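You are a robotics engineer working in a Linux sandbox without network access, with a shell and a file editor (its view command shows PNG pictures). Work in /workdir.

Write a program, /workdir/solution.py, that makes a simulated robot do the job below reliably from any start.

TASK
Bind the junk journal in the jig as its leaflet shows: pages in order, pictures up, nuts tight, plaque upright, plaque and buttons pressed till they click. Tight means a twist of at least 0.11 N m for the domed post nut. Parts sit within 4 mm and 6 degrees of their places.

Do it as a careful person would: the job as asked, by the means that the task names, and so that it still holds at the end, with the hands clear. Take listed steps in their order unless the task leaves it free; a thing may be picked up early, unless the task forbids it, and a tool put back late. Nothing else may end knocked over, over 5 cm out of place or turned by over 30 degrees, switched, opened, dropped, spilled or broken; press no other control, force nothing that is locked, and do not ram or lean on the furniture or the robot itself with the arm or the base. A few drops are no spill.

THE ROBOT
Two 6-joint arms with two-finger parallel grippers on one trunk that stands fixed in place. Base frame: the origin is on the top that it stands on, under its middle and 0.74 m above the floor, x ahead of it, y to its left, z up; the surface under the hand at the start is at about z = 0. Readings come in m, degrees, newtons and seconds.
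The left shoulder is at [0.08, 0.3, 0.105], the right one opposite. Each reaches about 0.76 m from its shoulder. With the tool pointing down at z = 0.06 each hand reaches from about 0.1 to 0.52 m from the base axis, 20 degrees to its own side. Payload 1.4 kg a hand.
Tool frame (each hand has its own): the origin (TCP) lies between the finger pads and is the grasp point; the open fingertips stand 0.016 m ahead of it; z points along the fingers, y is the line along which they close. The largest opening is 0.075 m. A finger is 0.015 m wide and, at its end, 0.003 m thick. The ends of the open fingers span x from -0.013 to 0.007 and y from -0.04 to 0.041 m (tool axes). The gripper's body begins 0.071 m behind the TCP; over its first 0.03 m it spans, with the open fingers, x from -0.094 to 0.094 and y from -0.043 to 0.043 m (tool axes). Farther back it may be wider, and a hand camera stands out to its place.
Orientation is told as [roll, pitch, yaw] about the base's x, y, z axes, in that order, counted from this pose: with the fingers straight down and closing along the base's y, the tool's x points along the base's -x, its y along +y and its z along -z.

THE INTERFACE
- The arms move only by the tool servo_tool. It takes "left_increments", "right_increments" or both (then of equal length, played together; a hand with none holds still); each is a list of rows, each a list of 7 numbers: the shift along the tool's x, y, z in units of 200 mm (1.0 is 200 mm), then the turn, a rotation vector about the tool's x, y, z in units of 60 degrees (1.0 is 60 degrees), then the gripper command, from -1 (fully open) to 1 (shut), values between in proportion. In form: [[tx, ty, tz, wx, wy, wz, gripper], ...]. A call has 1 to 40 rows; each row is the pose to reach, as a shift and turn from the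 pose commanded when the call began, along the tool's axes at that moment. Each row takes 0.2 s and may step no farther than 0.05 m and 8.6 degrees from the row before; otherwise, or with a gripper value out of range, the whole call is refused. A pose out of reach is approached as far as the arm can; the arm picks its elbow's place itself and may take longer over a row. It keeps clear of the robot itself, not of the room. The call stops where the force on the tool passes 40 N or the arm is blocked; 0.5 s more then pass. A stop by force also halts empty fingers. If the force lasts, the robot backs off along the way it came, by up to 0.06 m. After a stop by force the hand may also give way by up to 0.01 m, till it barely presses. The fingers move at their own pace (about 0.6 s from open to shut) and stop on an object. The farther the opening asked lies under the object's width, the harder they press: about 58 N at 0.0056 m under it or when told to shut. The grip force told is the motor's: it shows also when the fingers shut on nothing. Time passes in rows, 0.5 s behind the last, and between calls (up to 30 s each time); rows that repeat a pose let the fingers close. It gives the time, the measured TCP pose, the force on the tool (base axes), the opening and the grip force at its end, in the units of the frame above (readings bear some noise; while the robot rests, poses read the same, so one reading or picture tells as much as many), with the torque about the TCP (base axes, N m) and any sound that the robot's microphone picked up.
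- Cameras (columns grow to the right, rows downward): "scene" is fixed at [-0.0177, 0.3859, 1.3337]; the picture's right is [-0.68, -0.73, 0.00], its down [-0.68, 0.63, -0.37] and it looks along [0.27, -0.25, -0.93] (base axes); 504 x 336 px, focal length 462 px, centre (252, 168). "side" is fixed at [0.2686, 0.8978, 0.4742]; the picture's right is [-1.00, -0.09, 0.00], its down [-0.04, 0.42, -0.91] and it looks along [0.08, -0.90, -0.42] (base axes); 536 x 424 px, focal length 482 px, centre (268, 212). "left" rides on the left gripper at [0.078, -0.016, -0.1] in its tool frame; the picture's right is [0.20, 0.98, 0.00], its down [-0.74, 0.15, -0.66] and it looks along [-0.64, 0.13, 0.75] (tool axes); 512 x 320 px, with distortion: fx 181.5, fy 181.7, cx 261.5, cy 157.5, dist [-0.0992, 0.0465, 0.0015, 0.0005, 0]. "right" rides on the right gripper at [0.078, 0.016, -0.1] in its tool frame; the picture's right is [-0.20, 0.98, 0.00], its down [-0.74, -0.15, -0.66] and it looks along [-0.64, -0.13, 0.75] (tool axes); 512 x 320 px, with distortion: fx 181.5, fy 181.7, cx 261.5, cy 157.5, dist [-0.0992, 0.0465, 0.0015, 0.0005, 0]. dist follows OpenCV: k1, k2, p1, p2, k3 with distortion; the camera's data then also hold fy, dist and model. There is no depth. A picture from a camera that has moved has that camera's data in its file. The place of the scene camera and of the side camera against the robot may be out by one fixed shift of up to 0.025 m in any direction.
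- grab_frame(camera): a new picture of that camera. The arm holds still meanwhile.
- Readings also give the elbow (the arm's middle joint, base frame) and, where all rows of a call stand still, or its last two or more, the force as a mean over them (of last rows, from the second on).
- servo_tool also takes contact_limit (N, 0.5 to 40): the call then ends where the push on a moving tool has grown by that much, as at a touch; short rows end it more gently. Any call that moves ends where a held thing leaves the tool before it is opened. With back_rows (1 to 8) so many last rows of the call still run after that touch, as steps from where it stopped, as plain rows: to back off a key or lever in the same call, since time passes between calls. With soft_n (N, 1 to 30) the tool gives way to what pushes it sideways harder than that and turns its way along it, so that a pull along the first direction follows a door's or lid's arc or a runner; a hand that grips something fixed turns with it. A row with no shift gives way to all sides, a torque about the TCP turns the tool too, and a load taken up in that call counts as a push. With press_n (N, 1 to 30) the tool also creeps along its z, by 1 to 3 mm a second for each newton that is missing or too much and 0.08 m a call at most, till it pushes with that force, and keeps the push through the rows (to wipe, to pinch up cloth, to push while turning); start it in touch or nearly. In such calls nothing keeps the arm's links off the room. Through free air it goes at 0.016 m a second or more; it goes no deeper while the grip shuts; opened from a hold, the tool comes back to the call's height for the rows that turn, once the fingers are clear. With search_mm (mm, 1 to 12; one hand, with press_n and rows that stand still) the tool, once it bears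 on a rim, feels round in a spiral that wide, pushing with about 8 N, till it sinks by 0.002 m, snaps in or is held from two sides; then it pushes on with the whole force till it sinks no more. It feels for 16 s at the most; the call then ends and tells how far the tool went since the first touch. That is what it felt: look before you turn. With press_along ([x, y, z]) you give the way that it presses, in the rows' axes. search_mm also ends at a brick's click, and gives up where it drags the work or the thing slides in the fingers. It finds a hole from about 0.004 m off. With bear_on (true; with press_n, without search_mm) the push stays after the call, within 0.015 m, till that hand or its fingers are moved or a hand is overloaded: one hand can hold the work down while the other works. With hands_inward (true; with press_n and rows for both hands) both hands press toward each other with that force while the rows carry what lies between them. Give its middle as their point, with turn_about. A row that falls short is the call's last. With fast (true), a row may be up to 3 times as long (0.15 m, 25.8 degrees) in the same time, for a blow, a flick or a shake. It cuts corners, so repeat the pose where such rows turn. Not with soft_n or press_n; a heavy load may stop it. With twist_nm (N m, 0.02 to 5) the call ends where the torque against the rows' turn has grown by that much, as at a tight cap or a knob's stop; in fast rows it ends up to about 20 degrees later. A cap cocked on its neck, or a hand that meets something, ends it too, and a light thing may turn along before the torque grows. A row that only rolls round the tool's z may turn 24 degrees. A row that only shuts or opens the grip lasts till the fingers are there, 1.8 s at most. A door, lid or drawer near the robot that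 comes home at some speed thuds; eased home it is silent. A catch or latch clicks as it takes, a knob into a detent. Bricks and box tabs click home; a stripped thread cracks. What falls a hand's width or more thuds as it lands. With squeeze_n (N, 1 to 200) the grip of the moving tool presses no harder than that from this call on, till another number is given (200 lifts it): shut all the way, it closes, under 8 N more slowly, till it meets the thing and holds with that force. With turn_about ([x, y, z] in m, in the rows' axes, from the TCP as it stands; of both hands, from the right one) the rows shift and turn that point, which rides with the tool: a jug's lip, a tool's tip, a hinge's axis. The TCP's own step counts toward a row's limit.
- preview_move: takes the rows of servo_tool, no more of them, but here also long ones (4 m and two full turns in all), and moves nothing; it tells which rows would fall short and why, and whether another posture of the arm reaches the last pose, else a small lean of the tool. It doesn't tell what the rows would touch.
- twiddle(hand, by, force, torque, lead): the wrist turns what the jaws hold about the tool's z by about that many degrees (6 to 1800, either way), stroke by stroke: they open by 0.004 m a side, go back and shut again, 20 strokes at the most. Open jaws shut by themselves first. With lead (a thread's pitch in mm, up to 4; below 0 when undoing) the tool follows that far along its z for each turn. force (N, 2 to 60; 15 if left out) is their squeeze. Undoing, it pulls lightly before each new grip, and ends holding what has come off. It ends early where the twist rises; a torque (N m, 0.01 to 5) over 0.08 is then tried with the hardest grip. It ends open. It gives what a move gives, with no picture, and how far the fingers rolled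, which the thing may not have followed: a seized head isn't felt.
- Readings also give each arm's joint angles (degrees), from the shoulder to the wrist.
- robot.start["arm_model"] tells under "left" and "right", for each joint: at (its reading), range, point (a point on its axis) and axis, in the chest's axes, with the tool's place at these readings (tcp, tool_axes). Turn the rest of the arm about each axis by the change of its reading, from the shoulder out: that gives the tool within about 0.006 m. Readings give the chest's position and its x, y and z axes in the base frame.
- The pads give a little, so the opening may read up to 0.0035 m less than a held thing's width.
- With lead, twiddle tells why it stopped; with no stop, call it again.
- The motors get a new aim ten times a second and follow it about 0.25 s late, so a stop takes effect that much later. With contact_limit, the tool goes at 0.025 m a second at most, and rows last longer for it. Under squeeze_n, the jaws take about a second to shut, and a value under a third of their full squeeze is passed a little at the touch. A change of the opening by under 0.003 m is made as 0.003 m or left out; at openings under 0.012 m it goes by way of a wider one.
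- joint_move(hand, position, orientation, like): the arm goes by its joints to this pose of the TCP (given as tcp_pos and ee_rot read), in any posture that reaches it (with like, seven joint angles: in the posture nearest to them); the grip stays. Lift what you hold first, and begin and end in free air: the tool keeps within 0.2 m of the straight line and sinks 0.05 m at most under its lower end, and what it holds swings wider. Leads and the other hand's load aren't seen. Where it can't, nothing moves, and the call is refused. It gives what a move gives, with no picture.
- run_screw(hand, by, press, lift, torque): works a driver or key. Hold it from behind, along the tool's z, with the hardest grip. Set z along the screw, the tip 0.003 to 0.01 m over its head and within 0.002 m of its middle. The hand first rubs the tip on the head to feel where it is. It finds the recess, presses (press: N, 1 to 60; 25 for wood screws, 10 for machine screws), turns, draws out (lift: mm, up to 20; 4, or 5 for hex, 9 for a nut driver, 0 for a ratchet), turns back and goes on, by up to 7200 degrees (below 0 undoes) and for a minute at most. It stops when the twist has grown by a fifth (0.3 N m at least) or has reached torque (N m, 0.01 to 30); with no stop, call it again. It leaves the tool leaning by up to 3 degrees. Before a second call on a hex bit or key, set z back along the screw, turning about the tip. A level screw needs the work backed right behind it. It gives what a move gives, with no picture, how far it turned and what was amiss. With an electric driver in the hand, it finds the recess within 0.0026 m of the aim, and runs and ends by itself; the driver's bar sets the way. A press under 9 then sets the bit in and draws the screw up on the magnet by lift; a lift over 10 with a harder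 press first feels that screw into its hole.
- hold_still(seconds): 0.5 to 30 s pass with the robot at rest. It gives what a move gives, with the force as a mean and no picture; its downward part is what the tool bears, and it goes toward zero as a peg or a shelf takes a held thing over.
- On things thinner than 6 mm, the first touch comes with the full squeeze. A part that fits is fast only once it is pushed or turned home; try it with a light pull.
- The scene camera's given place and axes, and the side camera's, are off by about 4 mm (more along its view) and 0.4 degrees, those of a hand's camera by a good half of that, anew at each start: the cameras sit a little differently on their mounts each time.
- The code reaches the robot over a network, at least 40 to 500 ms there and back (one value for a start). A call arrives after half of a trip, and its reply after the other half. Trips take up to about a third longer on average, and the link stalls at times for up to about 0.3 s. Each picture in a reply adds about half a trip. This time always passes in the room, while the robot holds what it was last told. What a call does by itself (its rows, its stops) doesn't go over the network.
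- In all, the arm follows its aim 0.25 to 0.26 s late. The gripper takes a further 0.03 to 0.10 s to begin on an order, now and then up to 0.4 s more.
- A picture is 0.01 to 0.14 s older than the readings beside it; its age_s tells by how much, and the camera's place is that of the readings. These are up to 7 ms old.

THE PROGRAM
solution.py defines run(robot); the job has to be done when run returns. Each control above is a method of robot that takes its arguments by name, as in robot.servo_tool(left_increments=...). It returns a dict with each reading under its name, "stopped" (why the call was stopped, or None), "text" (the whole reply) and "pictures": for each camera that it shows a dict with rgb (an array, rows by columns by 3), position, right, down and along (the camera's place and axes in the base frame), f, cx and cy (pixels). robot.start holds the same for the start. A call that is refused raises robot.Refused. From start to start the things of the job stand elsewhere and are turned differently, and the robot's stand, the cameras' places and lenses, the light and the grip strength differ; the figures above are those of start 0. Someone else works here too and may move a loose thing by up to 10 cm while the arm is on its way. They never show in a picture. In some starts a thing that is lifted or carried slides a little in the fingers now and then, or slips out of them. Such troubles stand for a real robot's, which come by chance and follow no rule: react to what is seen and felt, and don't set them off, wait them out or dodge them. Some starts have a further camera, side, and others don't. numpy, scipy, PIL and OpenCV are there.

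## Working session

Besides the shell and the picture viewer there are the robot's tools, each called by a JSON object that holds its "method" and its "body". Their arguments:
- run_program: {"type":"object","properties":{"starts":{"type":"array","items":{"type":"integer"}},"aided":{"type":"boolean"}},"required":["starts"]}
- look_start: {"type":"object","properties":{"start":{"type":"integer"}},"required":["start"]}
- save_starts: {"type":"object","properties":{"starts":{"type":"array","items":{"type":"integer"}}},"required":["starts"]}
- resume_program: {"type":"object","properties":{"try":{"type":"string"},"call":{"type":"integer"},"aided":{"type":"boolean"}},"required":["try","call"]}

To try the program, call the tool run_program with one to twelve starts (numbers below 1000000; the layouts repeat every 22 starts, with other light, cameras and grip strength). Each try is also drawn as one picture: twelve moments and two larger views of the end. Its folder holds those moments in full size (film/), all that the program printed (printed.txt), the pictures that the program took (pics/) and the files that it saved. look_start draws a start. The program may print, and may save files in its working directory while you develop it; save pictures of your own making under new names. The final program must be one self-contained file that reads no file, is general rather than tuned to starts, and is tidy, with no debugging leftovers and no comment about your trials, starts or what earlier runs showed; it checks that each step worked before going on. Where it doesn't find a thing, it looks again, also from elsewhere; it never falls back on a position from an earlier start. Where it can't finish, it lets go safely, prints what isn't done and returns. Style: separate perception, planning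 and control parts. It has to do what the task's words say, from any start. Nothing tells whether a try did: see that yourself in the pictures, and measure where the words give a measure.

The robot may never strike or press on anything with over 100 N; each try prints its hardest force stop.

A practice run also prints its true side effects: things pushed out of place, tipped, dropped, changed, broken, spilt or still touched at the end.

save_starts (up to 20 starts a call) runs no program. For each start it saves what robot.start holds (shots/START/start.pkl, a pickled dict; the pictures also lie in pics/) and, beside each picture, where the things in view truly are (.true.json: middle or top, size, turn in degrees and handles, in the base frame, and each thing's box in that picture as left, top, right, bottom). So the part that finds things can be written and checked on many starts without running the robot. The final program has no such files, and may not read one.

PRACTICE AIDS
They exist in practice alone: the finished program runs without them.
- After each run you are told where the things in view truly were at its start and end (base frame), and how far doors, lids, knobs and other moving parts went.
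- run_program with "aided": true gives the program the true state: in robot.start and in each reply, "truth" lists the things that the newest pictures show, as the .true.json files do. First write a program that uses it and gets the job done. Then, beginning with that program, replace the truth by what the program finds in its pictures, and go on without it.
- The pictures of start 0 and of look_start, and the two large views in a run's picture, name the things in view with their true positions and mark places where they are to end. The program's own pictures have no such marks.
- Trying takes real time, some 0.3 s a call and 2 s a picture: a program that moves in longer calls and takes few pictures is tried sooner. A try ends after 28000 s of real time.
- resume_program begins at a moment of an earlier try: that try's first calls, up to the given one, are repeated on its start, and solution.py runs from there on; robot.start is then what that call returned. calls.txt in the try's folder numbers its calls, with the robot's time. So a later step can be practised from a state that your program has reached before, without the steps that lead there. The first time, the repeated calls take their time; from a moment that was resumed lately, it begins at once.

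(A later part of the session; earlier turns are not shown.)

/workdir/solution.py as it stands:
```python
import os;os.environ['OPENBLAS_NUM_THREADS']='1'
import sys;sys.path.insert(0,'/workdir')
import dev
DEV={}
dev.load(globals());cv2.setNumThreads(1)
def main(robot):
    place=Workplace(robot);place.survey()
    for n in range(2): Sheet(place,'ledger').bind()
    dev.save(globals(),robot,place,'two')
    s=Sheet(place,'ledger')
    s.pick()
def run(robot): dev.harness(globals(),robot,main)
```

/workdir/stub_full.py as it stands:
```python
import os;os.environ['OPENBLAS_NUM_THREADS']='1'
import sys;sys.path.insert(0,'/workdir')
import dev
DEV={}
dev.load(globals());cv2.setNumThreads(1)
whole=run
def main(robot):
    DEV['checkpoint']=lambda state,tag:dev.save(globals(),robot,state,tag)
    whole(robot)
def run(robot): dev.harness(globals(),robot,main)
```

```bash
cd /workdir; cat src/i_parts.py; grep -h "risen\|held down" runs/028_start1/log.txt | tail -14 | cut -c1-200
```

```text
# =============================================================================
# The job: strip, washers, nuts, plaque and buttons
# =============================================================================


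class Lookout:
    """Finds the small parts, also when they have been moved or dropped."""

    def __init__(self, place):
        self.place, self.bench, self.looks, self.searched = place, place.bench, 0, False

    def look(self, sight):
        def look():
            self.looks += 1
            postures = {hand: arm.q for hand, arm in self.place.arms.items()}
            hand, q = best_lookout(self.place.rig.models, self.bench, postures, sight, self.looks)
            arm = self.place.arms[hand]
            if arm.width > 0:
                arm.grip(0.0)
            self.place.travel(arm, q)
            return arm.look()

        return persist(look, times=3)

    def find_tray(self):
        points = apply(self.bench.jig, [0.2 * Y, *itertools.product((-0.18, 0, 0.18), (0.1, 0.31), (0,))])
        for _ in range(4):
            view = self.look(Sight(points, Z, 20, (0.27, 0.35)))
            fit = find_tray(view, self.bench)
            show(fit, "tray")  #DBG
            if fit is not None and fit.match > GOOD_MATCH:
                self.bench.tray = level(fit.T)
                self.bench.take_in(view)
                for part in self.bench.tray_parts():
                    self.bench.expect(part)
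                return
        raise Trouble("the tray was not found")

    def search(self, kind):
        """Looks over all the table round the jig, for the sake of a part of that kind."""
        if kind in ("strip", "washer"):
            self.find_tray()
        self.searched, unseen = True, table_points(self.bench)
        enough = 0.015 * len(unseen)
        for _ in range(9):
            if len(unseen) < enough:
                break
            patch = next_patch(self.bench, unseen)
            view = self.look(Sight(patch, Z, 20, (0.25, 0.32)))
            self.bench.take_in(view)
            if kind == "strip":
                self.bench.hints += spot_strip(view, self.bench, patch[0])
            show_view(view, "survey", len(unseen))  #DBG
            seen = np.all([view_quality(view, self.bench, unseen + 0.007 * d) > 0.4 for d in (X, Y, -X, -Y)], 0)
            unseen = unseen[~seen & (np.linalg.norm(unseen - patch[0], axis=1) > 0.02)]
        note("hints", [(h.look, round(float(h.strength), 1), (h.T - self.bench.jig)[:2, 3].round(3).tolist()) for h in self.bench.hints])  #DBG

    def inspect(self, kind, hint):
        """Looks closely at a hint, from a little away from the jig, and returns the part if it is one of that kind."""
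        point = hint.T[:3, 3]
        away = unit((point - self.bench.jig[:3, 3]) * [1, 1, 0] + 1e-6)
        view = self.look(Sight(point + 0.025 * np.array([0 * X, X, Y, -X, -Y]), Z + 0.1 * away, 12, (0.15, 0.22)))
        if kind != "strip":
            self.bench.forget(hint.look, point)
        self.bench.take_in(view)
        near = [new for new in self.bench.hints if new.look == hint.look and norm((new.T - hint.T)[:2, 3]) < 0.013]
        return identify(view, self.bench, kind, max(near, key=lambda new: new.strength, default=hint).T)

    def find(self, kind):
        """The part of that kind to take next."""
        if kind == "nut" and not self.searched:
            self.search(kind)
        for again in (True, True, False):
            tried = []
            while len(tried) < 5:
                hints = [hint for hint in self.bench.hints if hint.look == LOOKS[kind]
                         and all(norm((hint.T - old.T)[:2, 3]) > 0.013 for old in tried)]
                if not hints:
                    break
                tried.append(max(hints, key=lambda hint: hint.strength))
                part = self.inspect(kind, tried[-1])
                if part is not None:
                    return part
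            if again:
                self.search(kind)
        raise Trouble(f"no {kind} was found")


class Piece:
    """Brings one small part home on the journal."""

    def __init__(self, place, lookout, kind, spot):
        self.place, self.lookout, self.bench, self.models = place, lookout, place.bench, place.rig.models
        self.kind, self.spot, self.seat = kind, spot, seat_of(place.bench, kind, spot)
        self.arm = self.hold = self.width = self.part = None
        self.failed, self.grasp = [], None

    def mount(self):
        seat = persist(self.bring, self.recover, 5)
        if self.kind == "nut":
            self.screw_down(seat)
        self.let_go(0.008)
        self.bench.mounted.append(Part(self.kind, self.seat))
        persist(lambda: self.arm.withdraw(APPROACH), self.arm.get_in_step, 2)
        show(refit_part(self.arm.look(fine=True), self.bench.without_last(), Part(self.kind, self.seat), 0.0015, 0.001, 0, 2), "home_" + self.kind)  #DBG

    def bring(self):
        """Takes the part, setting it down for a better hold where that is needed, and puts it on its pin."""
        for _ in range(4):
            self.grasp = None
            self.part = self.lookout.find(self.kind)
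            self.grasp = plan_grasp(self.models, self.bench, self.part, self.seat, self.failed)
            self.pick(self.part, self.grasp)
            if self.grasp.final:
                return self.fit_on()
            self.set_down()
        raise Trouble(f"no good hold on the {self.kind} was found")

    def recover(self):
        """After a trouble: leaves the part on the table, and takes the hand away."""
        if self.grasp is None:
            return
        self.failed.append(self.grasp.hold)
        if self.hold is not None and self.arm.holding:
            self.arm.glide(shifted(self.arm.tool, 0.02 * Z), free=False)
            self.set_down()
        else:
            self.let_go()
            self.place.back_off(self.arm)

    def taken(self, hold):
        self.hold, self.arm.load = hold, part_balls(self.kind, inverse(hold))

    def let_go(self, room=FINGER_ROOM):
        self.arm.grip(self.width + room)
        self.hold, self.arm.load = None, NO_BALLS

    def pick(self, part, grasp):
        self.arm, self.width, hold = self.place.arms[grasp.hold.hand], grasp.width, grasp.hold.T
        arm, bench = self.arm, self.bench
        note("grasp", self.kind, arm.hand, grasp.final, "tip", apply(hold, FINGER_REACH * Z) * 1e3, "tool z", (part.T @ hold)[:3, 2].round(2))  #DBG
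        arm.grip(grasp.width + FINGER_ROOM)
        self.place.make_way(arm, [backed(part.T @ hold, APPROACH), part.T @ hold])
        self.place.travel(arm, arm.model.joints(backed(part.T @ hold, APPROACH)))
        view = arm.look(fine=True)
        if view_quality(view, bench, part_middle(part) + 0.007 * np.array([X, Y, -X, -Y])).min() > 0:
            fit = refit_part(view, bench, part, 0.0025, 0.0003, 0, 2)
            show(fit, "ready_" + self.kind)  #DBG
            if fit.match < PART_MATCH:
                raise Trouble(f"the {self.kind} isn't where it was")
            part = Part(self.kind, fit.T)
        arm.glide(backed(part.T @ hold, 0.02))
        arm.glide(part.T @ hold, step=0.004, free=False)
        part = Part(self.kind, shifted(part.T, self.touch_down(part.T @ hold) * Z))
        show_view(arm.look(), "at_" + self.kind, (arm.tool - part.T @ hold)[:3, 3] * 1e3)  #DBG
        held = inverse(arm.tool) @ part.T
        arm.grip(0.0)
        note("gripped", arm.opening, arm.reply[arm.hand + "_gripper_force"])  #DBG
        if not arm.holding or abs(arm.opening + 0.001 - grasp.width) > 0.004:
            raise Trouble(f"the fingers missed the {self.kind}")
        held[1, 3] = inverse(hold)[1, 3]
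        self.taken(inverse(held))
        bench.forget(LOOKS[self.kind], part_middle(part))
        arm.glide(backed(arm.tool, 0.012), step=0.004, free=False)
        arm.withdraw(APPROACH - 0.012)

    def touch_down(self, tool):
        """Feels with the fingertips for the ground just under them, and returns how much higher it is than thought."""
        arm = self.arm
        tips = placed(tool, fine_hand_balls(arm.hand, arm.width))
        gap = (tips[:, 2] - tips[:, 3] - self.bench.ground(tips[:, :3])).min()
        if gap > 0.004:
            return 0.0
        for beyond in (0.0035, 0.006):
            arm.glide(shifted(tool, -(gap + beyond) * Z), step=0.003, free=False)
            if arm.shortfall[2] < -0.002:
                break
        rise = float(np.clip((arm.tool - tool)[2, 3] + gap, -0.004, 0.003))
        note("touch", "gap", gap * 1e3, "rise", rise * 1e3, "short", arm.shortfall * 1e3)  #DBG
        arm.glide(shifted(tool, (rise - 0.0015 * (gap < 0.001)) * Z), step=0.003, free=False)
        return rise

    def set_down(self):
        arm = self.arm
        T = plan_set_down(self.models, self.bench, self.part, Grasp(Hold(arm.hand, self.hold), self.width, False), self.seat)
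        tool = T @ self.hold
        self.place.make_way(arm, [backed(tool, APPROACH), tool])
        self.place.travel(arm, arm.model.joints(backed(tool, APPROACH)))
        arm.glide(backed(tool, 0.015))
        arm.glide(shifted(tool, -0.002 * Z), step=0.004, free=False)
        show_view(arm.look(), "down_" + self.kind, arm.shortfall * 1e3)  #DBG
        self.let_go()
        self.bench.expect(Part(self.kind, T))
        arm.withdraw(APPROACH)

    def fit_on(self):
        """Puts the held part on its pin, presses it home if it is one that snaps, and returns its seat as it is turned."""
        arm = self.arm
        seat = best_seat(arm.model, self.bench, self.kind, self.seat, self.hold, self.width)[0]
        snaps = self.kind in ("button", "plaque")
        on_top = shifted(seat, (STUD_HEIGHT if snaps else POST_TOP - seat[2, 3]) * Z)
        self.place.make_way(arm, [shifted(on_top, HOVER * Z) @ self.hold, seat @ self.hold])
        self.place.travel(arm, arm.model.joints(shifted(on_top, HOVER * Z) @ self.hold))
        for side in (1, -1, 1):
            self.sight()
            self.place.rig.sounds.clear()
            if self.thread(on_top, side) and (not snaps or self.snap()):
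                return seat
            arm.glide(shifted(arm.tool, 0.008 * Z), shifted(on_top, HOVER * Z) @ self.hold, step=0.005, free=False)
            arm.get_in_step()
        raise Trouble(f"the {self.kind} doesn't go on")

    def sight(self):
        """Looks past the held part at the jig, and corrects both the arm's model and the hold."""
        arm, bench = self.arm, self.bench
        arm.check_load()
        view = arm.look(fine=True)
        carried = inverse(view.T) @ arm.tool
        fit = locate_jig(view, bench, around=[(arm.tool @ inverse(self.hold), part_shape(self.kind))])
        show(fit, "jig")  #DBG
        if fit.match > GOOD_MATCH - 0.08:
            self.place.learn(arm, view, fit)
        tool = view.T @ carried
        fits = [locate_in_hand(view, bench, Part(self.kind, tool @ inverse(self.hold)), tool, slip) for slip in (0.0015, 0.005)]
        held = fits[fits[1].match > fits[0].match + 0.07]
        T = held.T if held.match > PART_MATCH else held.guess
        middle = (inverse(tool) @ T @ self.grasp.hold.T)[1, 3]
        arm.model.learn_pinch(middle, held.support.sum() * (held.match > PART_MATCH))
        show(held, "held_" + self.kind, "tilt", tilt_of(held.T), [round(f.match, 2) for f in fits], "mid", middle * 1e3, arm.model.pinch_middle * 1e3)  #DBG
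        self.taken(inverse(shifted(T, (arm.model.pinch_middle - middle) * tool[:3, 1])) @ arm.tool)

    def land(self, T, depth, stir=()):
        """Lifts the part a little, takes it over the pose T and sends it that far below; returns its shift from T."""
        arm, below = self.arm, shifted(T, -depth * Z)
        here = arm.tool @ inverse(self.hold)
        lifted, above = shifted(here, max(T[2, 3] + 0.0035 - here[2, 3], 0) * Z), shifted(T, 0.0035 * Z)
        poses = [lifted, lifted, above, above, below, *(below @ motion for motion in stir)]
        arm.glide(*(each @ self.hold for each in poses), step=0.003, free=False)
        return (arm.tool @ inverse(self.hold) - T)[:3, 3]

    def thread(self, on_top, side):
        """Feels for the pin's top with the part held aside, then pecks about till the part sinks below that height."""
        depth, least, lowest = SINKING[self.kind]
        aside = 0.005 * side * unit((on_top @ self.hold)[:3, 1] * [1, 1, 0])
        rim = self.land(shifted(on_top, aside), 0.008)[2]
        note("rim", rim * 1e3, self.arm.reply[self.arm.hand + "_wrist_force"])  #DBG
        if rim < -0.0078:
            return False
        on_top, aims, landings = shifted(on_top, max(rim, lowest) * Z), [], []
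        while len(aims) < 12:
            aim = next_peck(aims, landings)
            stir = stirring(0.002, 1.2 * (self.kind == "strip")) if aims and self.kind in ("strip", "washer", "nut") else ()
            aims.append(aim)
            landings.append(aim + self.land(shifted(on_top, aim), depth, stir))
            note("peck", (aim * 1e3).round(1), (landings[-1] * 1e3).round(1), self.arm.reply[self.arm.hand + "_wrist_force"])  #DBG
            if landings[-1][2] < -least or self.place.rig.heard("snap", "click") or is_caught(aims, landings):
                return True
            on_top = shifted(on_top, max(landings[-1][2] - 0.0007, 0) * Z)
        return False

    def snap(self):
        """Presses harder and harder till the part is heard to snap in."""
        arm, rig = self.arm, self.place.rig
        rest, point = arm.q, apply(arm.tool, inverse(self.hold)[:3, 3])
        for force in (12, 19, 26, 32, 38):
            if not rig.heard("snap", "click"):
                arm.push(rest, point, force)
                note("pushed", force, ((arm.tool - arm.model.tool(rest))[:3, 3] * 1e3).round(1), arm.reply[arm.hand + "_wrist_force"], arm.reply[arm.hand + "_wrist_torque"], rig.sounds)  #DBG
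        arm.follow(np.linspace(arm.goal, rest, 3)[1:], free=False)
        return rig.heard("snap", "click")

    def screw_down(self, seat):
        """Turns the nut stroke by stroke till two strokes running end on the twist that it takes."""
        arm = self.arm
        angles = stroke_angles(arm.model, self.bench, seat, self.hold, self.width)
        start, turned, tight = (arm.tool @ inverse(self.hold))[2, 3] - seat[2, 3] - 0.0005, 0, 0

        def way(angles):
            height = start - min(THREAD_LEAD * turned / 360, 0.003)
            return arm.model.joints(shifted(seat @ pose(R=turns(2, angles)), height * Z) @ self.hold)

        def angle():
            return angles[np.argmin(effort(way(angles), arm.q))]

        while turned < 4000:
            if turned:
                arm.grip(self.width + 0.008)
                arm.get_in_step()
                with suppress(Stop):
                    arm.follow(way(np.arange(angle(), min(angle() + 48 if tight else 360, angles[0]) + 1, STROKE_STEP)), free=False)
                arm.grip(0.0)
                if not arm.holding:
                    raise Trouble("the nut has come off its post")
            first = angle()
            stroke = np.arange(first, angles[-1] - 1, -3)[:16] if tight else angles[angles <= first]
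            tight = tight + 1 if arm.twist(way(stroke), TIGHT) else 0
            turned += max(first - angle(), STROKE_STEP)
            note("stroke", turned, tight, angles[[0, -1]], ((arm.tool @ inverse(self.hold) - seat)[:3, 3] * 1e3).round(1), arm.reply[arm.hand + "_wrist_torque"])  #DBG
            if tight == 2:
                return
        raise Trouble("the nut doesn't get tight")
[104 259s c14] risen 0.021 stalls 0 [-0.1, 0.4, -2.3] [0.2, 0.3, 1.5] [-0.05, 0.02, -0.01]
[105 260s c14] risen 0.027 stalls 0 [-0.1, 0.2, -2.3] [0.1, 1.1, 0.9] [-0.03, 0.03, -0.01]
[153 376s c17] risen 0.001 stalls 0 [2.8, -4.0, 0.3] [1.0, -0.5, 2.8] [-0.05, 0.11, -0.07]
[154 378s c17] risen 0.002 stalls 0 [-0.6, 3.6, -7.3] [1.5, -0.6, 0.8] [-0.61, -0.02, -0.16]
[155 380s c17] risen 0.002 stalls 1 [2.8, -5.1, -1.7] [1.5, 0.2, 1.4] [-0.32, 0.02, -0.16]
[156 382s c17] risen 0.002 stalls 2 [2.5, -4.4, -1.6] [1.6, 0.2, 1.5] [-0.3, 0.03, -0.04]
[157 385s c17] risen 0.002 stalls 3 [2.9, -4.5, -2.6] [1.3, -0.2, 1.3] [-0.28, -0.06, 0.0]
[163 408s c22] held down [-3.4, 1.0, 21.8] [[ 0.3359 -0.2584 -0.9058]
[163 408s c22] risen 0.001 stalls 0 [0.8, -0.6, 2.4] [-3.4, 1.0, 21.8] [0.07, 0.05, -0.02]
[164 410s c22] risen 0.002 stalls 0 [-0.7, 0.1, -9.6] [-3.7, 1.0, 21.3] [-0.42, -0.1, -0.09]
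[165 412s c22] risen 0.002 stalls 1 [3.9, -9.1, -3.9] [-2.1, -0.2, 21.8] [0.05, -0.01, -0.06]
[166 414s c22] risen 0.003 stalls 2 [4.0, -10.0, -4.2] [-0.4, -0.5, 21.1] [0.29, 0.0, 0.01]
[167 417s c22] risen 0.003 stalls 3 [3.7, -10.4, -6.1] [-1.9, -0.8, 21.8] [0.0, -0.06, -0.05]
[168 420s c22] risen 0.056 stalls 4 [0.8, -3.5, 2.1] [-2.5, -0.2, 21.6] [0.04, -0.04, 0.04]
```

```bash
cd /workdir; cat src/e_plans_small.py
```

```text
# =============================================================================
# Planning: the small parts
# =============================================================================

PART_ORDER = [("strip", POSTS.mean(0)), ("washer", POSTS[0]), ("washer", POSTS[1]), ("nut", POSTS[0]), ("nut", POSTS[1]),
              ("plaque", STUDS[0]), ("button", STUDS[1]), ("button", STUDS[2])]
TIP_DEPTHS = {"strip": 0.005, "washer": 0.0035, "nut": 0.006, "button": 0.002, "plaque": 0.0025}
LEANS = (-28, -15, -7, 0, 8, 17, 30, 45)
FINGER_ROOM = 0.012
APPROACH = 0.05
HOVER = 0.022
STUD_HEIGHT = 0.0035
THREAD_LEAD = 0.0008
STROKE_STEP = 8
TIGHT = 0.16

# How far below the pin's top each part is sent, how far it must sink to count as being on the pin,
# and the lowest that the pin's top is believed to be, against where it is expected.
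SINKING = {"strip": (0.011, 0.0055, -0.003), "washer": (0.008, 0.0033, -0.003), "nut": (0.007, 0.0016, -0.008),
           "button": (0.007, 0.0016, -0.004), "plaque": (0.007, 0.0016, -0.004)}


def table_points(bench):
    """A grid over the table round the jig, wherever a part could lie."""
    grid = np.array(list(itertools.product(*(np.arange(low + 0.01, high - 0.01, 0.015) for low, high in SEARCH_AREA), [0.008])))
    points = apply(bench.jig, grid)
    free = points[:, 0] > 0.07
    for T, size in ((bench.jig, JIG_SIZE), (bench.rack, RACK_SIZE)):
        free &= (np.abs(apply(inverse(T), points)[:, :2]) > size[:2] / 2 + 0.008).any(1)
    for hand in HANDS:
        free &= np.linalg.norm(points[:, :2] - arm_base(hand)[:2], axis=1) > 0.06
    return points[free]


def next_patch(bench, points):
    """The patch of these points that is most worth a look, its middle first."""
    distance = np.linalg.norm(points[:, None] - points, axis=-1)
    worth = np.exp(-0.5 * (np.linalg.norm(points - bench.jig[:3, 3] - 0.06 * Y, axis=1) / 0.2) ** 2)
    best = np.argmax(np.exp(-0.5 * (distance / 0.07) ** 2) @ worth)
    near = np.argsort(distance[best])[:(distance[best] < 0.13).sum()]
    return points[near[::len(near) // 40 + 1]]


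def home_box(hand):
    """The room round an arm's foot, which it can't leave to the other arm."""
    return Box(pose(arm_base(hand)), (0.13, 0.11, 0.3))


def best_lookout(models, bench, postures, sight, seed):
    """The hand and the posture that suit a sight best; `postures` are those that the arms are in."""
    for _ in range(4):
        choices = []
        for hand, model in models.items():
            q, merit = viewpoints(Space(model, hand_balls(hand, 0), [*obstacles(bench), home_box(other(hand))]), sight, seed)
            merit -= 0.2 * effort(q, postures[hand]) + norm(sight.points[0, :2] - arm_base(hand)[:2])
            choices += [(merit[k], hand, q[k]) for k in np.argsort(-merit)[:1]]
        if choices:
            return max(choices, key=lambda choice: choice[0])[1:]
        sight = sight._replace(cone=sight.cone + 8, distances=(sight.distances[0], sight.distances[1] + 0.04))
    raise Trouble("no hand finds a place to look from")


def is_round(kind):
    return PART_SIZES[kind][0] == PART_SIZES[kind][1]


def seat_of(bench, kind, spot):
    """The pose that a part has when it is home over that spot of the jig."""
    below = {"washer": ["strip"], "nut": ["strip", "washer"]}.get(kind, [])
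    return bench.jig @ pose(spot + (stack_top(LEAFLET_ORDER) + sum(PART_SIZES[name][2] for name in below)) * Z)


def spins(kind):
    """The turns about its own z that leave a part as it is."""
    return pose(R=turns(2, {"strip": [0, 180], "plaque": [0]}.get(kind, np.arange(0, 360, 15))))


def part_balls(kind, T):
    """Balls that cover a part with the pose T."""
    size = np.array(PART_SIZES[kind])
    long = int(np.argmax(size))
    steps = np.linspace(-1, 1, int(size[long] / 0.021) + 1) * max(size[long] / 2 - 0.01, 0)
    return placed(T, np.array([[*(step * np.eye(3)[long] + size[2] / 2 * Z), 0.012] for step in steps]))


def part_outline(kind):
    """Points on the edges of a part, among them those that it can stand on."""
    return np.vstack([apply(solid.T, points) for solid in part_shape(kind) for points in solid.outline(np.array([9, 9, -9]), 0.001)[0]])


def hint_box(hint):
    half = {"strip": (0.072, 0.012), "plaque": (0.013, 0.027)}.get(hint.look, (0.011, 0.011))
    return Box(level(hint.T), (*half, hint.T[2, 3] + (0.009 if hint.look == "brass" else 0.003)))


def small_obstacles(bench, near, reach=0.15, spare=0.002):
    """Boxes round the low things within a hand's reach of a point, widened by `spare`, but for a part that lies there."""
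    wider = np.array([spare, spare, 0])
    boxes = [Box(bench.tray, TRAY_SIZE * [0.5, 0.5, 1] + wider), Box(bench.jig, np.array([0.105, 0.011, 0.004]) + wider),
             Box(bench.jig, (*COVER_SIZE[:2] / 2, stack_top(bench.laid))), *post_boxes(bench)]
    boxes += [Box(pose(arm_base(hand) * [1, 1, 0]), (0.037, 0.1, 0.02)) for hand in HANDS]
    boxes += [Box(part.T, np.array(PART_SIZES[part.kind]) * [0.5, 0.5, 1]) for part in bench.mounted]
    for kind, T in bench.tray_parts():
        if kind == "strip":
            boxes += [Box(level(T) @ pose(side * 0.022 * X), (0.004 + spare, 0.018, T[2, 3])) for side in (-1, 1)]
        elif norm((T[:3, 3] - near)[:2]) > 0.008:
            boxes.append(Box(level(T), (0.009, 0.009, T[2, 3] + 0.002)))
    boxes += [hint_box(hint) for hint in bench.likely_hints() if norm((hint.T[:3, 3] - near)[:2]) > 0.011]
    return [box for box in boxes if box.gap(np.array([[*near, reach]])) < 0]


def work_space(model, bench, near, width):
    """The room for a hand that works at a point with a part of that width between its fingers."""
    leaflet = max(0.205, near[0] - bench.jig[0, 3] + 0.025)
    boxes = obstacles(bench, jig_top=LINING, floor=0.0, leaflet=leaflet) + small_obstacles(bench, near)
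    return Space(model, fine_hand_balls(model.hand, width, width + FINGER_ROOM), [*boxes, home_box(other(model.hand))])


def fitness(space, tools, distance=APPROACH):
    """How well the arm can work at each tool pose, coming from `distance` behind: about 1 is well, below 0 not at all."""
    q = space.model.joints(np.stack([tools, backed(tools, distance / 3), backed(tools, distance)], 1))
    result = np.minimum((np.minimum(joint_room(q), (np.nan_to_num(q[..., 2]) - 25) / 2).min(1) - 2) / 14, 1)
    able = np.flatnonzero(result > 0)
    if len(able):
        gap = space.gaps(q[able, 0]).min(1)
        result[able] = np.where(gap > 0.0005, result[able], -1)
        able = able[gap > 0.0005]
    if len(able):
        gap = space.gaps(q[able, 1:].reshape(-1, 6)).min(1).reshape(-1, 2)
        result[able] = np.minimum(result[able], np.where(gap > 0.0005, 0.3 + gap / [0.02, 0.03], -1).min(1))
    return result


class Grasp(NamedTuple):
    """A hold on a small part, the width between the fingers, and whether the part can go home in this hold."""
    hold: Hold
    width: float
    final: bool


def pinches(kind, stance):
    """Ways to pinch a part in that stance: the tool's poses in its frame, the widths, and how sure each pinch is."""
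    size, up = PART_SIZES[kind], stance[2, :3]
    if is_round(kind):
        level_line = unit(np.cross(up, Z)) if tilt_of(stance) > 1 else X
        lines = [(turn(Z, angle) @ level_line, size[0]) for angle in range(0, 360, 15)]
    else:
        lines = [(side * np.eye(3)[axis], size[axis]) for side in (-1, 1) for axis in (0, 1) if size[axis] < 0.06]
    found, asides = [], (-0.003, 0, 0.003, *{"strip": (-0.045, 0.045), "plaque": (-0.015, 0.015)}.get(kind, ()))
    for (across, width), lean, share, aside in itertools.product(lines, LEANS, (1, 0.6, 0.2, 0.08, -0.4), asides):
        if abs(across @ up) < 0.45 and (share > 0 or size[2] > 0.005) and (lean * aside <= 0 if abs(aside) < 0.01 else width < 0.03):
            along = turn(across, -lean) @ unit(across * (across @ up) - up)
            R = np.stack([np.cross(across, along), across, along], 1)
            tip = size[2] / 2 * Z + aside * unit(np.cross(across, -up)) + share * TIP_DEPTHS[kind] * along
            sureness = share - 2.5 * np.sqrt(abs(aside)) - 5 * width - abs(across @ up)
            found.append((pose(tip - FINGER_REACH * along, R), width, sureness))
    return (np.array(column) for column in zip(*found))


def release_lift(hand, hold, width):
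    """How far above its seat a part must be let go, because the fingertips reach below it."""
    tips = placed(hold, fine_hand_balls(hand, width))
    return float(np.clip(0.001 - (tips[:, 2] - tips[:, 3]).min(), 0, 0.006))


def best_seat(model, bench, kind, seat, hold, width):
    """The way round in which the arm best gets a held part home, and how well."""
    seats, lift = seat @ spins(kind), max(release_lift(model.hand, hold, width), 0.004)
    space = work_space(model, bench, seat[:3, 3], width)
    merits = fitness(space, shifted(seats, lift * Z) @ hold, POST_TOP + HOVER - seat[2, 3])
    q = model.joints(seats @ hold)
    merits += np.minimum(joint_room(q), 0) - 0.002 * np.nan_to_num(np.abs(q[:, 5]))
    return seats[np.argmax(merits)], merits.max()


def grasp_options(model, bench, kind, stance, seat):
    """Grasps of a part in that stance, and their merits, wherever it lies: the sooner it gets home, the better."""
    options, homes = [], {}
    for T, width, sureness in zip(*pinches(kind, stance)):
        lean, home = np.degrees(np.arccos(max(-1, min(-T[2, 2], 1)))), -1
        if tilt_of(stance) < 3 and (norm(T[:2, 3]) < 1e-4 and lean < 1 if kind == "nut" else lean < 31):
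            way = tuple(np.r_[T[2], () if is_round(kind) else T[:2, [1, 3]].ravel()].round(3))
            if way not in homes:
                homes[way] = best_seat(model, bench, kind, seat, T, width)[1]
            home = homes[way]
        left_over = max(lean - (45 if T[2, 0] < 0 else 28), 0)
        prospect = (1 + min(home, 0.7) if home > 0 else 0) - lean / 60 - (left_over > 20)
        options.append((sureness + prospect, Grasp(Hold(model.hand, T), width, home > 0)))
    return options


def workable(model, bench, near, places, grasps):
    """Fitness of each grasp for a part at each of the poses `places`, as an array (places, grasps)."""
    holds, widths = np.array([grasp.hold.T for grasp in grasps]), np.array([grasp.width for grasp in grasps])
    merits = np.zeros((len(places), len(grasps)))
    for width in set(widths):
        tools = (places[:, None] @ holds[widths == width]).reshape(-1, 4, 4)
        merits[:, widths == width] = fitness(work_space(model, bench, near, width), tools).reshape(len(places), -1)
    return np.where(merits > 0, np.minimum(merits, 0.7), -np.inf)


def plan_grasp(models, bench, part, seat, failed=()):
    """The best grasp of a lying part, unlike the holds that have failed."""
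    choices = []
    for hand, model in models.items():
        merits, grasps = zip(*grasp_options(model, bench, part.kind, part.T, seat))
        worn = [wear(grasp.hold, failed) for grasp in grasps]
        choices += zip(workable(model, bench, part_middle(part), part.T[None], grasps)[0] + merits - 0.7 * np.array(worn), grasps)
    merit, grasp = max(choices, key=lambda choice: choice[0])
    if merit == -np.inf:
        raise Trouble(f"no hand can take the {part.kind} where it lies")
    return grasp


def free_spots(bench, kind, near, count=10):
    """Places on the table, well apart, that have room for a part and are handy to the arms."""
    points = table_points(bench) * [1, 1, 0]
    boxes = obstacles(bench)[1:] + small_obstacles(bench, bench.jig[:3, 3], reach=1.0)
    room = np.min([box.gap(np.c_[points, np.zeros(len(points))][:, None]) for box in boxes], 0) - max(PART_SIZES[kind]) / 2
    reach = np.min([np.abs(np.linalg.norm(points[:, :2] - arm_base(hand)[:2], axis=1) - 0.28) for hand in HANDS], 0)
    worth = 25 * np.minimum(room, 0.03) - 3 * reach - np.linalg.norm(points - near, axis=1)
    spots = []
    for k in np.argsort(-worth):
        if len(spots) < count and room[k] > 0.004 and all(norm(points[k] - spot) > 0.03 for _, spot in spots):
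            spots.append((worth[k], points[k]))
    return spots


def plan_set_down(models, bench, part, grasp, seat):
    """The pose at which to let a part go on the table, upright if that can be, so that it can be taken better."""
    (hand, hold), kind, yaws = grasp.hold, part.kind, turns(2, np.arange(0, 360, 15))
    middle, outline = PART_SIZES[kind][2] / 2 * Z, part_outline(kind)

    def standing(spot, attitudes):
        return pose(spot - (attitudes @ (outline - middle).T)[:, 2].min(1)[:, None] * Z, attitudes) @ pose(-middle)

    for stance, tips in ((np.eye(3), np.arange(-20, 21, 5)), (part.T[:3, :3], np.zeros(1))):
        later = {}
        for taker, model in models.items():
            options = sorted(grasp_options(model, bench, kind, pose(R=stance), seat), key=lambda option: option[0])
            later[taker] = list(zip(*{option[1].hold.T[:3, :3].round(2).tobytes(): option for option in options}.values()))
        best, most = None, -np.inf
        for worth, spot in free_spots(bench, kind, part.T[:3, 3]):
            rests = shifted(standing(spot, yaws @ stance), 0.004 * Z)
            outlook = np.max([(workable(models[taker], bench, spot, rests, [grasps[k] for k in top]) + np.array(merits)[top]).max(1)
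                              for taker, (merits, grasps) in later.items() for top in [np.argsort(merits)[::-1][:24]]], 0)
            for tip in tips:
                places = standing(spot, yaws @ stance @ turn(hold[:3, 1], tip))
                drop = max(0.001 - Box(pose(-Z), (9, 9, 1)).gap(placed(places[0] @ hold, fine_hand_balls(hand, grasp.width))), 0)
                if drop < 0.005:
                    places = shifted(places, drop * Z)
                    merits = workable(models[hand], bench, spot, places, [grasp])[:, 0] + outlook + worth - 100 * drop - abs(tip) / 30
                    if merits.max() > most:
                        best, most = places[np.argmax(merits)], merits.max()
        if best is not None:
            return best
    raise Trouble(f"there is no place to set the {kind} down")


def plan_put_away(space, bench, load):
    """A posture in which a hand has its load low over a free part of the table."""
    spots = table_points(bench)[::3] * [1, 1, 0]
    tools = pose(spots, Rotation.random(len(spots) * 40, random_state=0).as_matrix().reshape(40, -1, 3, 3)).reshape(-1, 4, 4)
    balls = placed(tools, space.carried)
    tools[:, 2, 3] += 0.027 - (balls[..., 2] - balls[..., 3]).min(1)
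    q, height = space.model.joints(tools), placed(tools, load)[..., 2].max(1)
    for k in np.argsort(np.where(joint_room(q) > 3, height, np.inf))[:300]:
        if space.clearance(q[k, None])[0] > 0.004:
            return q[k]
    raise Trouble("there is no free place on the table")


def next_peck(aims, landings):
    """The aim most likely to find a hole near the origin, after these misses; about half of their slip is real."""
    if not aims:
        return np.zeros(3)
    slip = 0.5 * np.mean(np.subtract(landings, aims), axis=0) * [1, 1, 0]
    grid = np.moveaxis(np.mgrid[-20:21, -20:21, 0:1][..., 0], 0, -1) * 0.00025
    chance = np.exp(-0.5 * (grid ** 2).sum(-1) / 0.0014 ** 2)
    for place in landings - slip:
        chance *= 1 - 0.9 * np.exp(-(np.linalg.norm(grid[..., :2] - place[:2], axis=-1) / 0.0011) ** 4)
    return grid.reshape(-1, 3)[np.argmax(ndimage.gaussian_filter(chance, 2))] - slip


def is_caught(aims, landings):
    """Whether a part has stayed in one place wherever it was sent, as it does when it is on its pin."""
    sent, went = (np.array(places)[:, :2] - np.mean(places, axis=0)[:2] for places in (aims, landings))
    return (sent ** 2).sum() > 0.005 ** 2 and (sent * went).sum() < 0.4 * (sent ** 2).sum()


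def stirring(radius, twist):
    """Small motions once round a circle and back to its middle, with turns to and fro by `twist` degrees."""
    return [*(flat_pose(radius * turn(Z, angle) @ Y, twist * np.sin(np.radians(2 * angle))) for angle in range(0, 360, 45)), pose()]


def stroke_angles(model, bench, seat, hold, width):
    """The turns of a nut, falling from the greatest to the least, through which the hand can follow it from `seat`."""
    angles = np.arange(240, -241, -STROKE_STEP)
    space = work_space(model, bench, seat[:3, 3], width)
    q = model.joints(shifted(seat @ pose(R=turns(2, angles)), 0.004 * Z) @ hold)
    able = (joint_room(q) > 6) & (space.gaps(q).min(1) > 0) | (angles == 0)
    able[1:] &= ~(np.abs(np.diff(q, axis=0)).max(1) > 20)
    stretches = ndimage.label(able)[0]
    return angles[stretches == stretches[angles == 0]]
```

```bash
cd /workdir; cp stub_full.py solution.py; cp -r src /tmp/src_029; (timeout 500 python dry.py 3 2>&1 | tail -8)
```

```text
again, because the strip doesn't go on
again, because the strip doesn't go on
again, because the strip doesn't go on
again, because the strip doesn't go on
Not done: strip, washer, washer, nut, nut, plaque, button, button; no good hold on the strip was found.
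calls 795 t 1531.5 cpu 79
```

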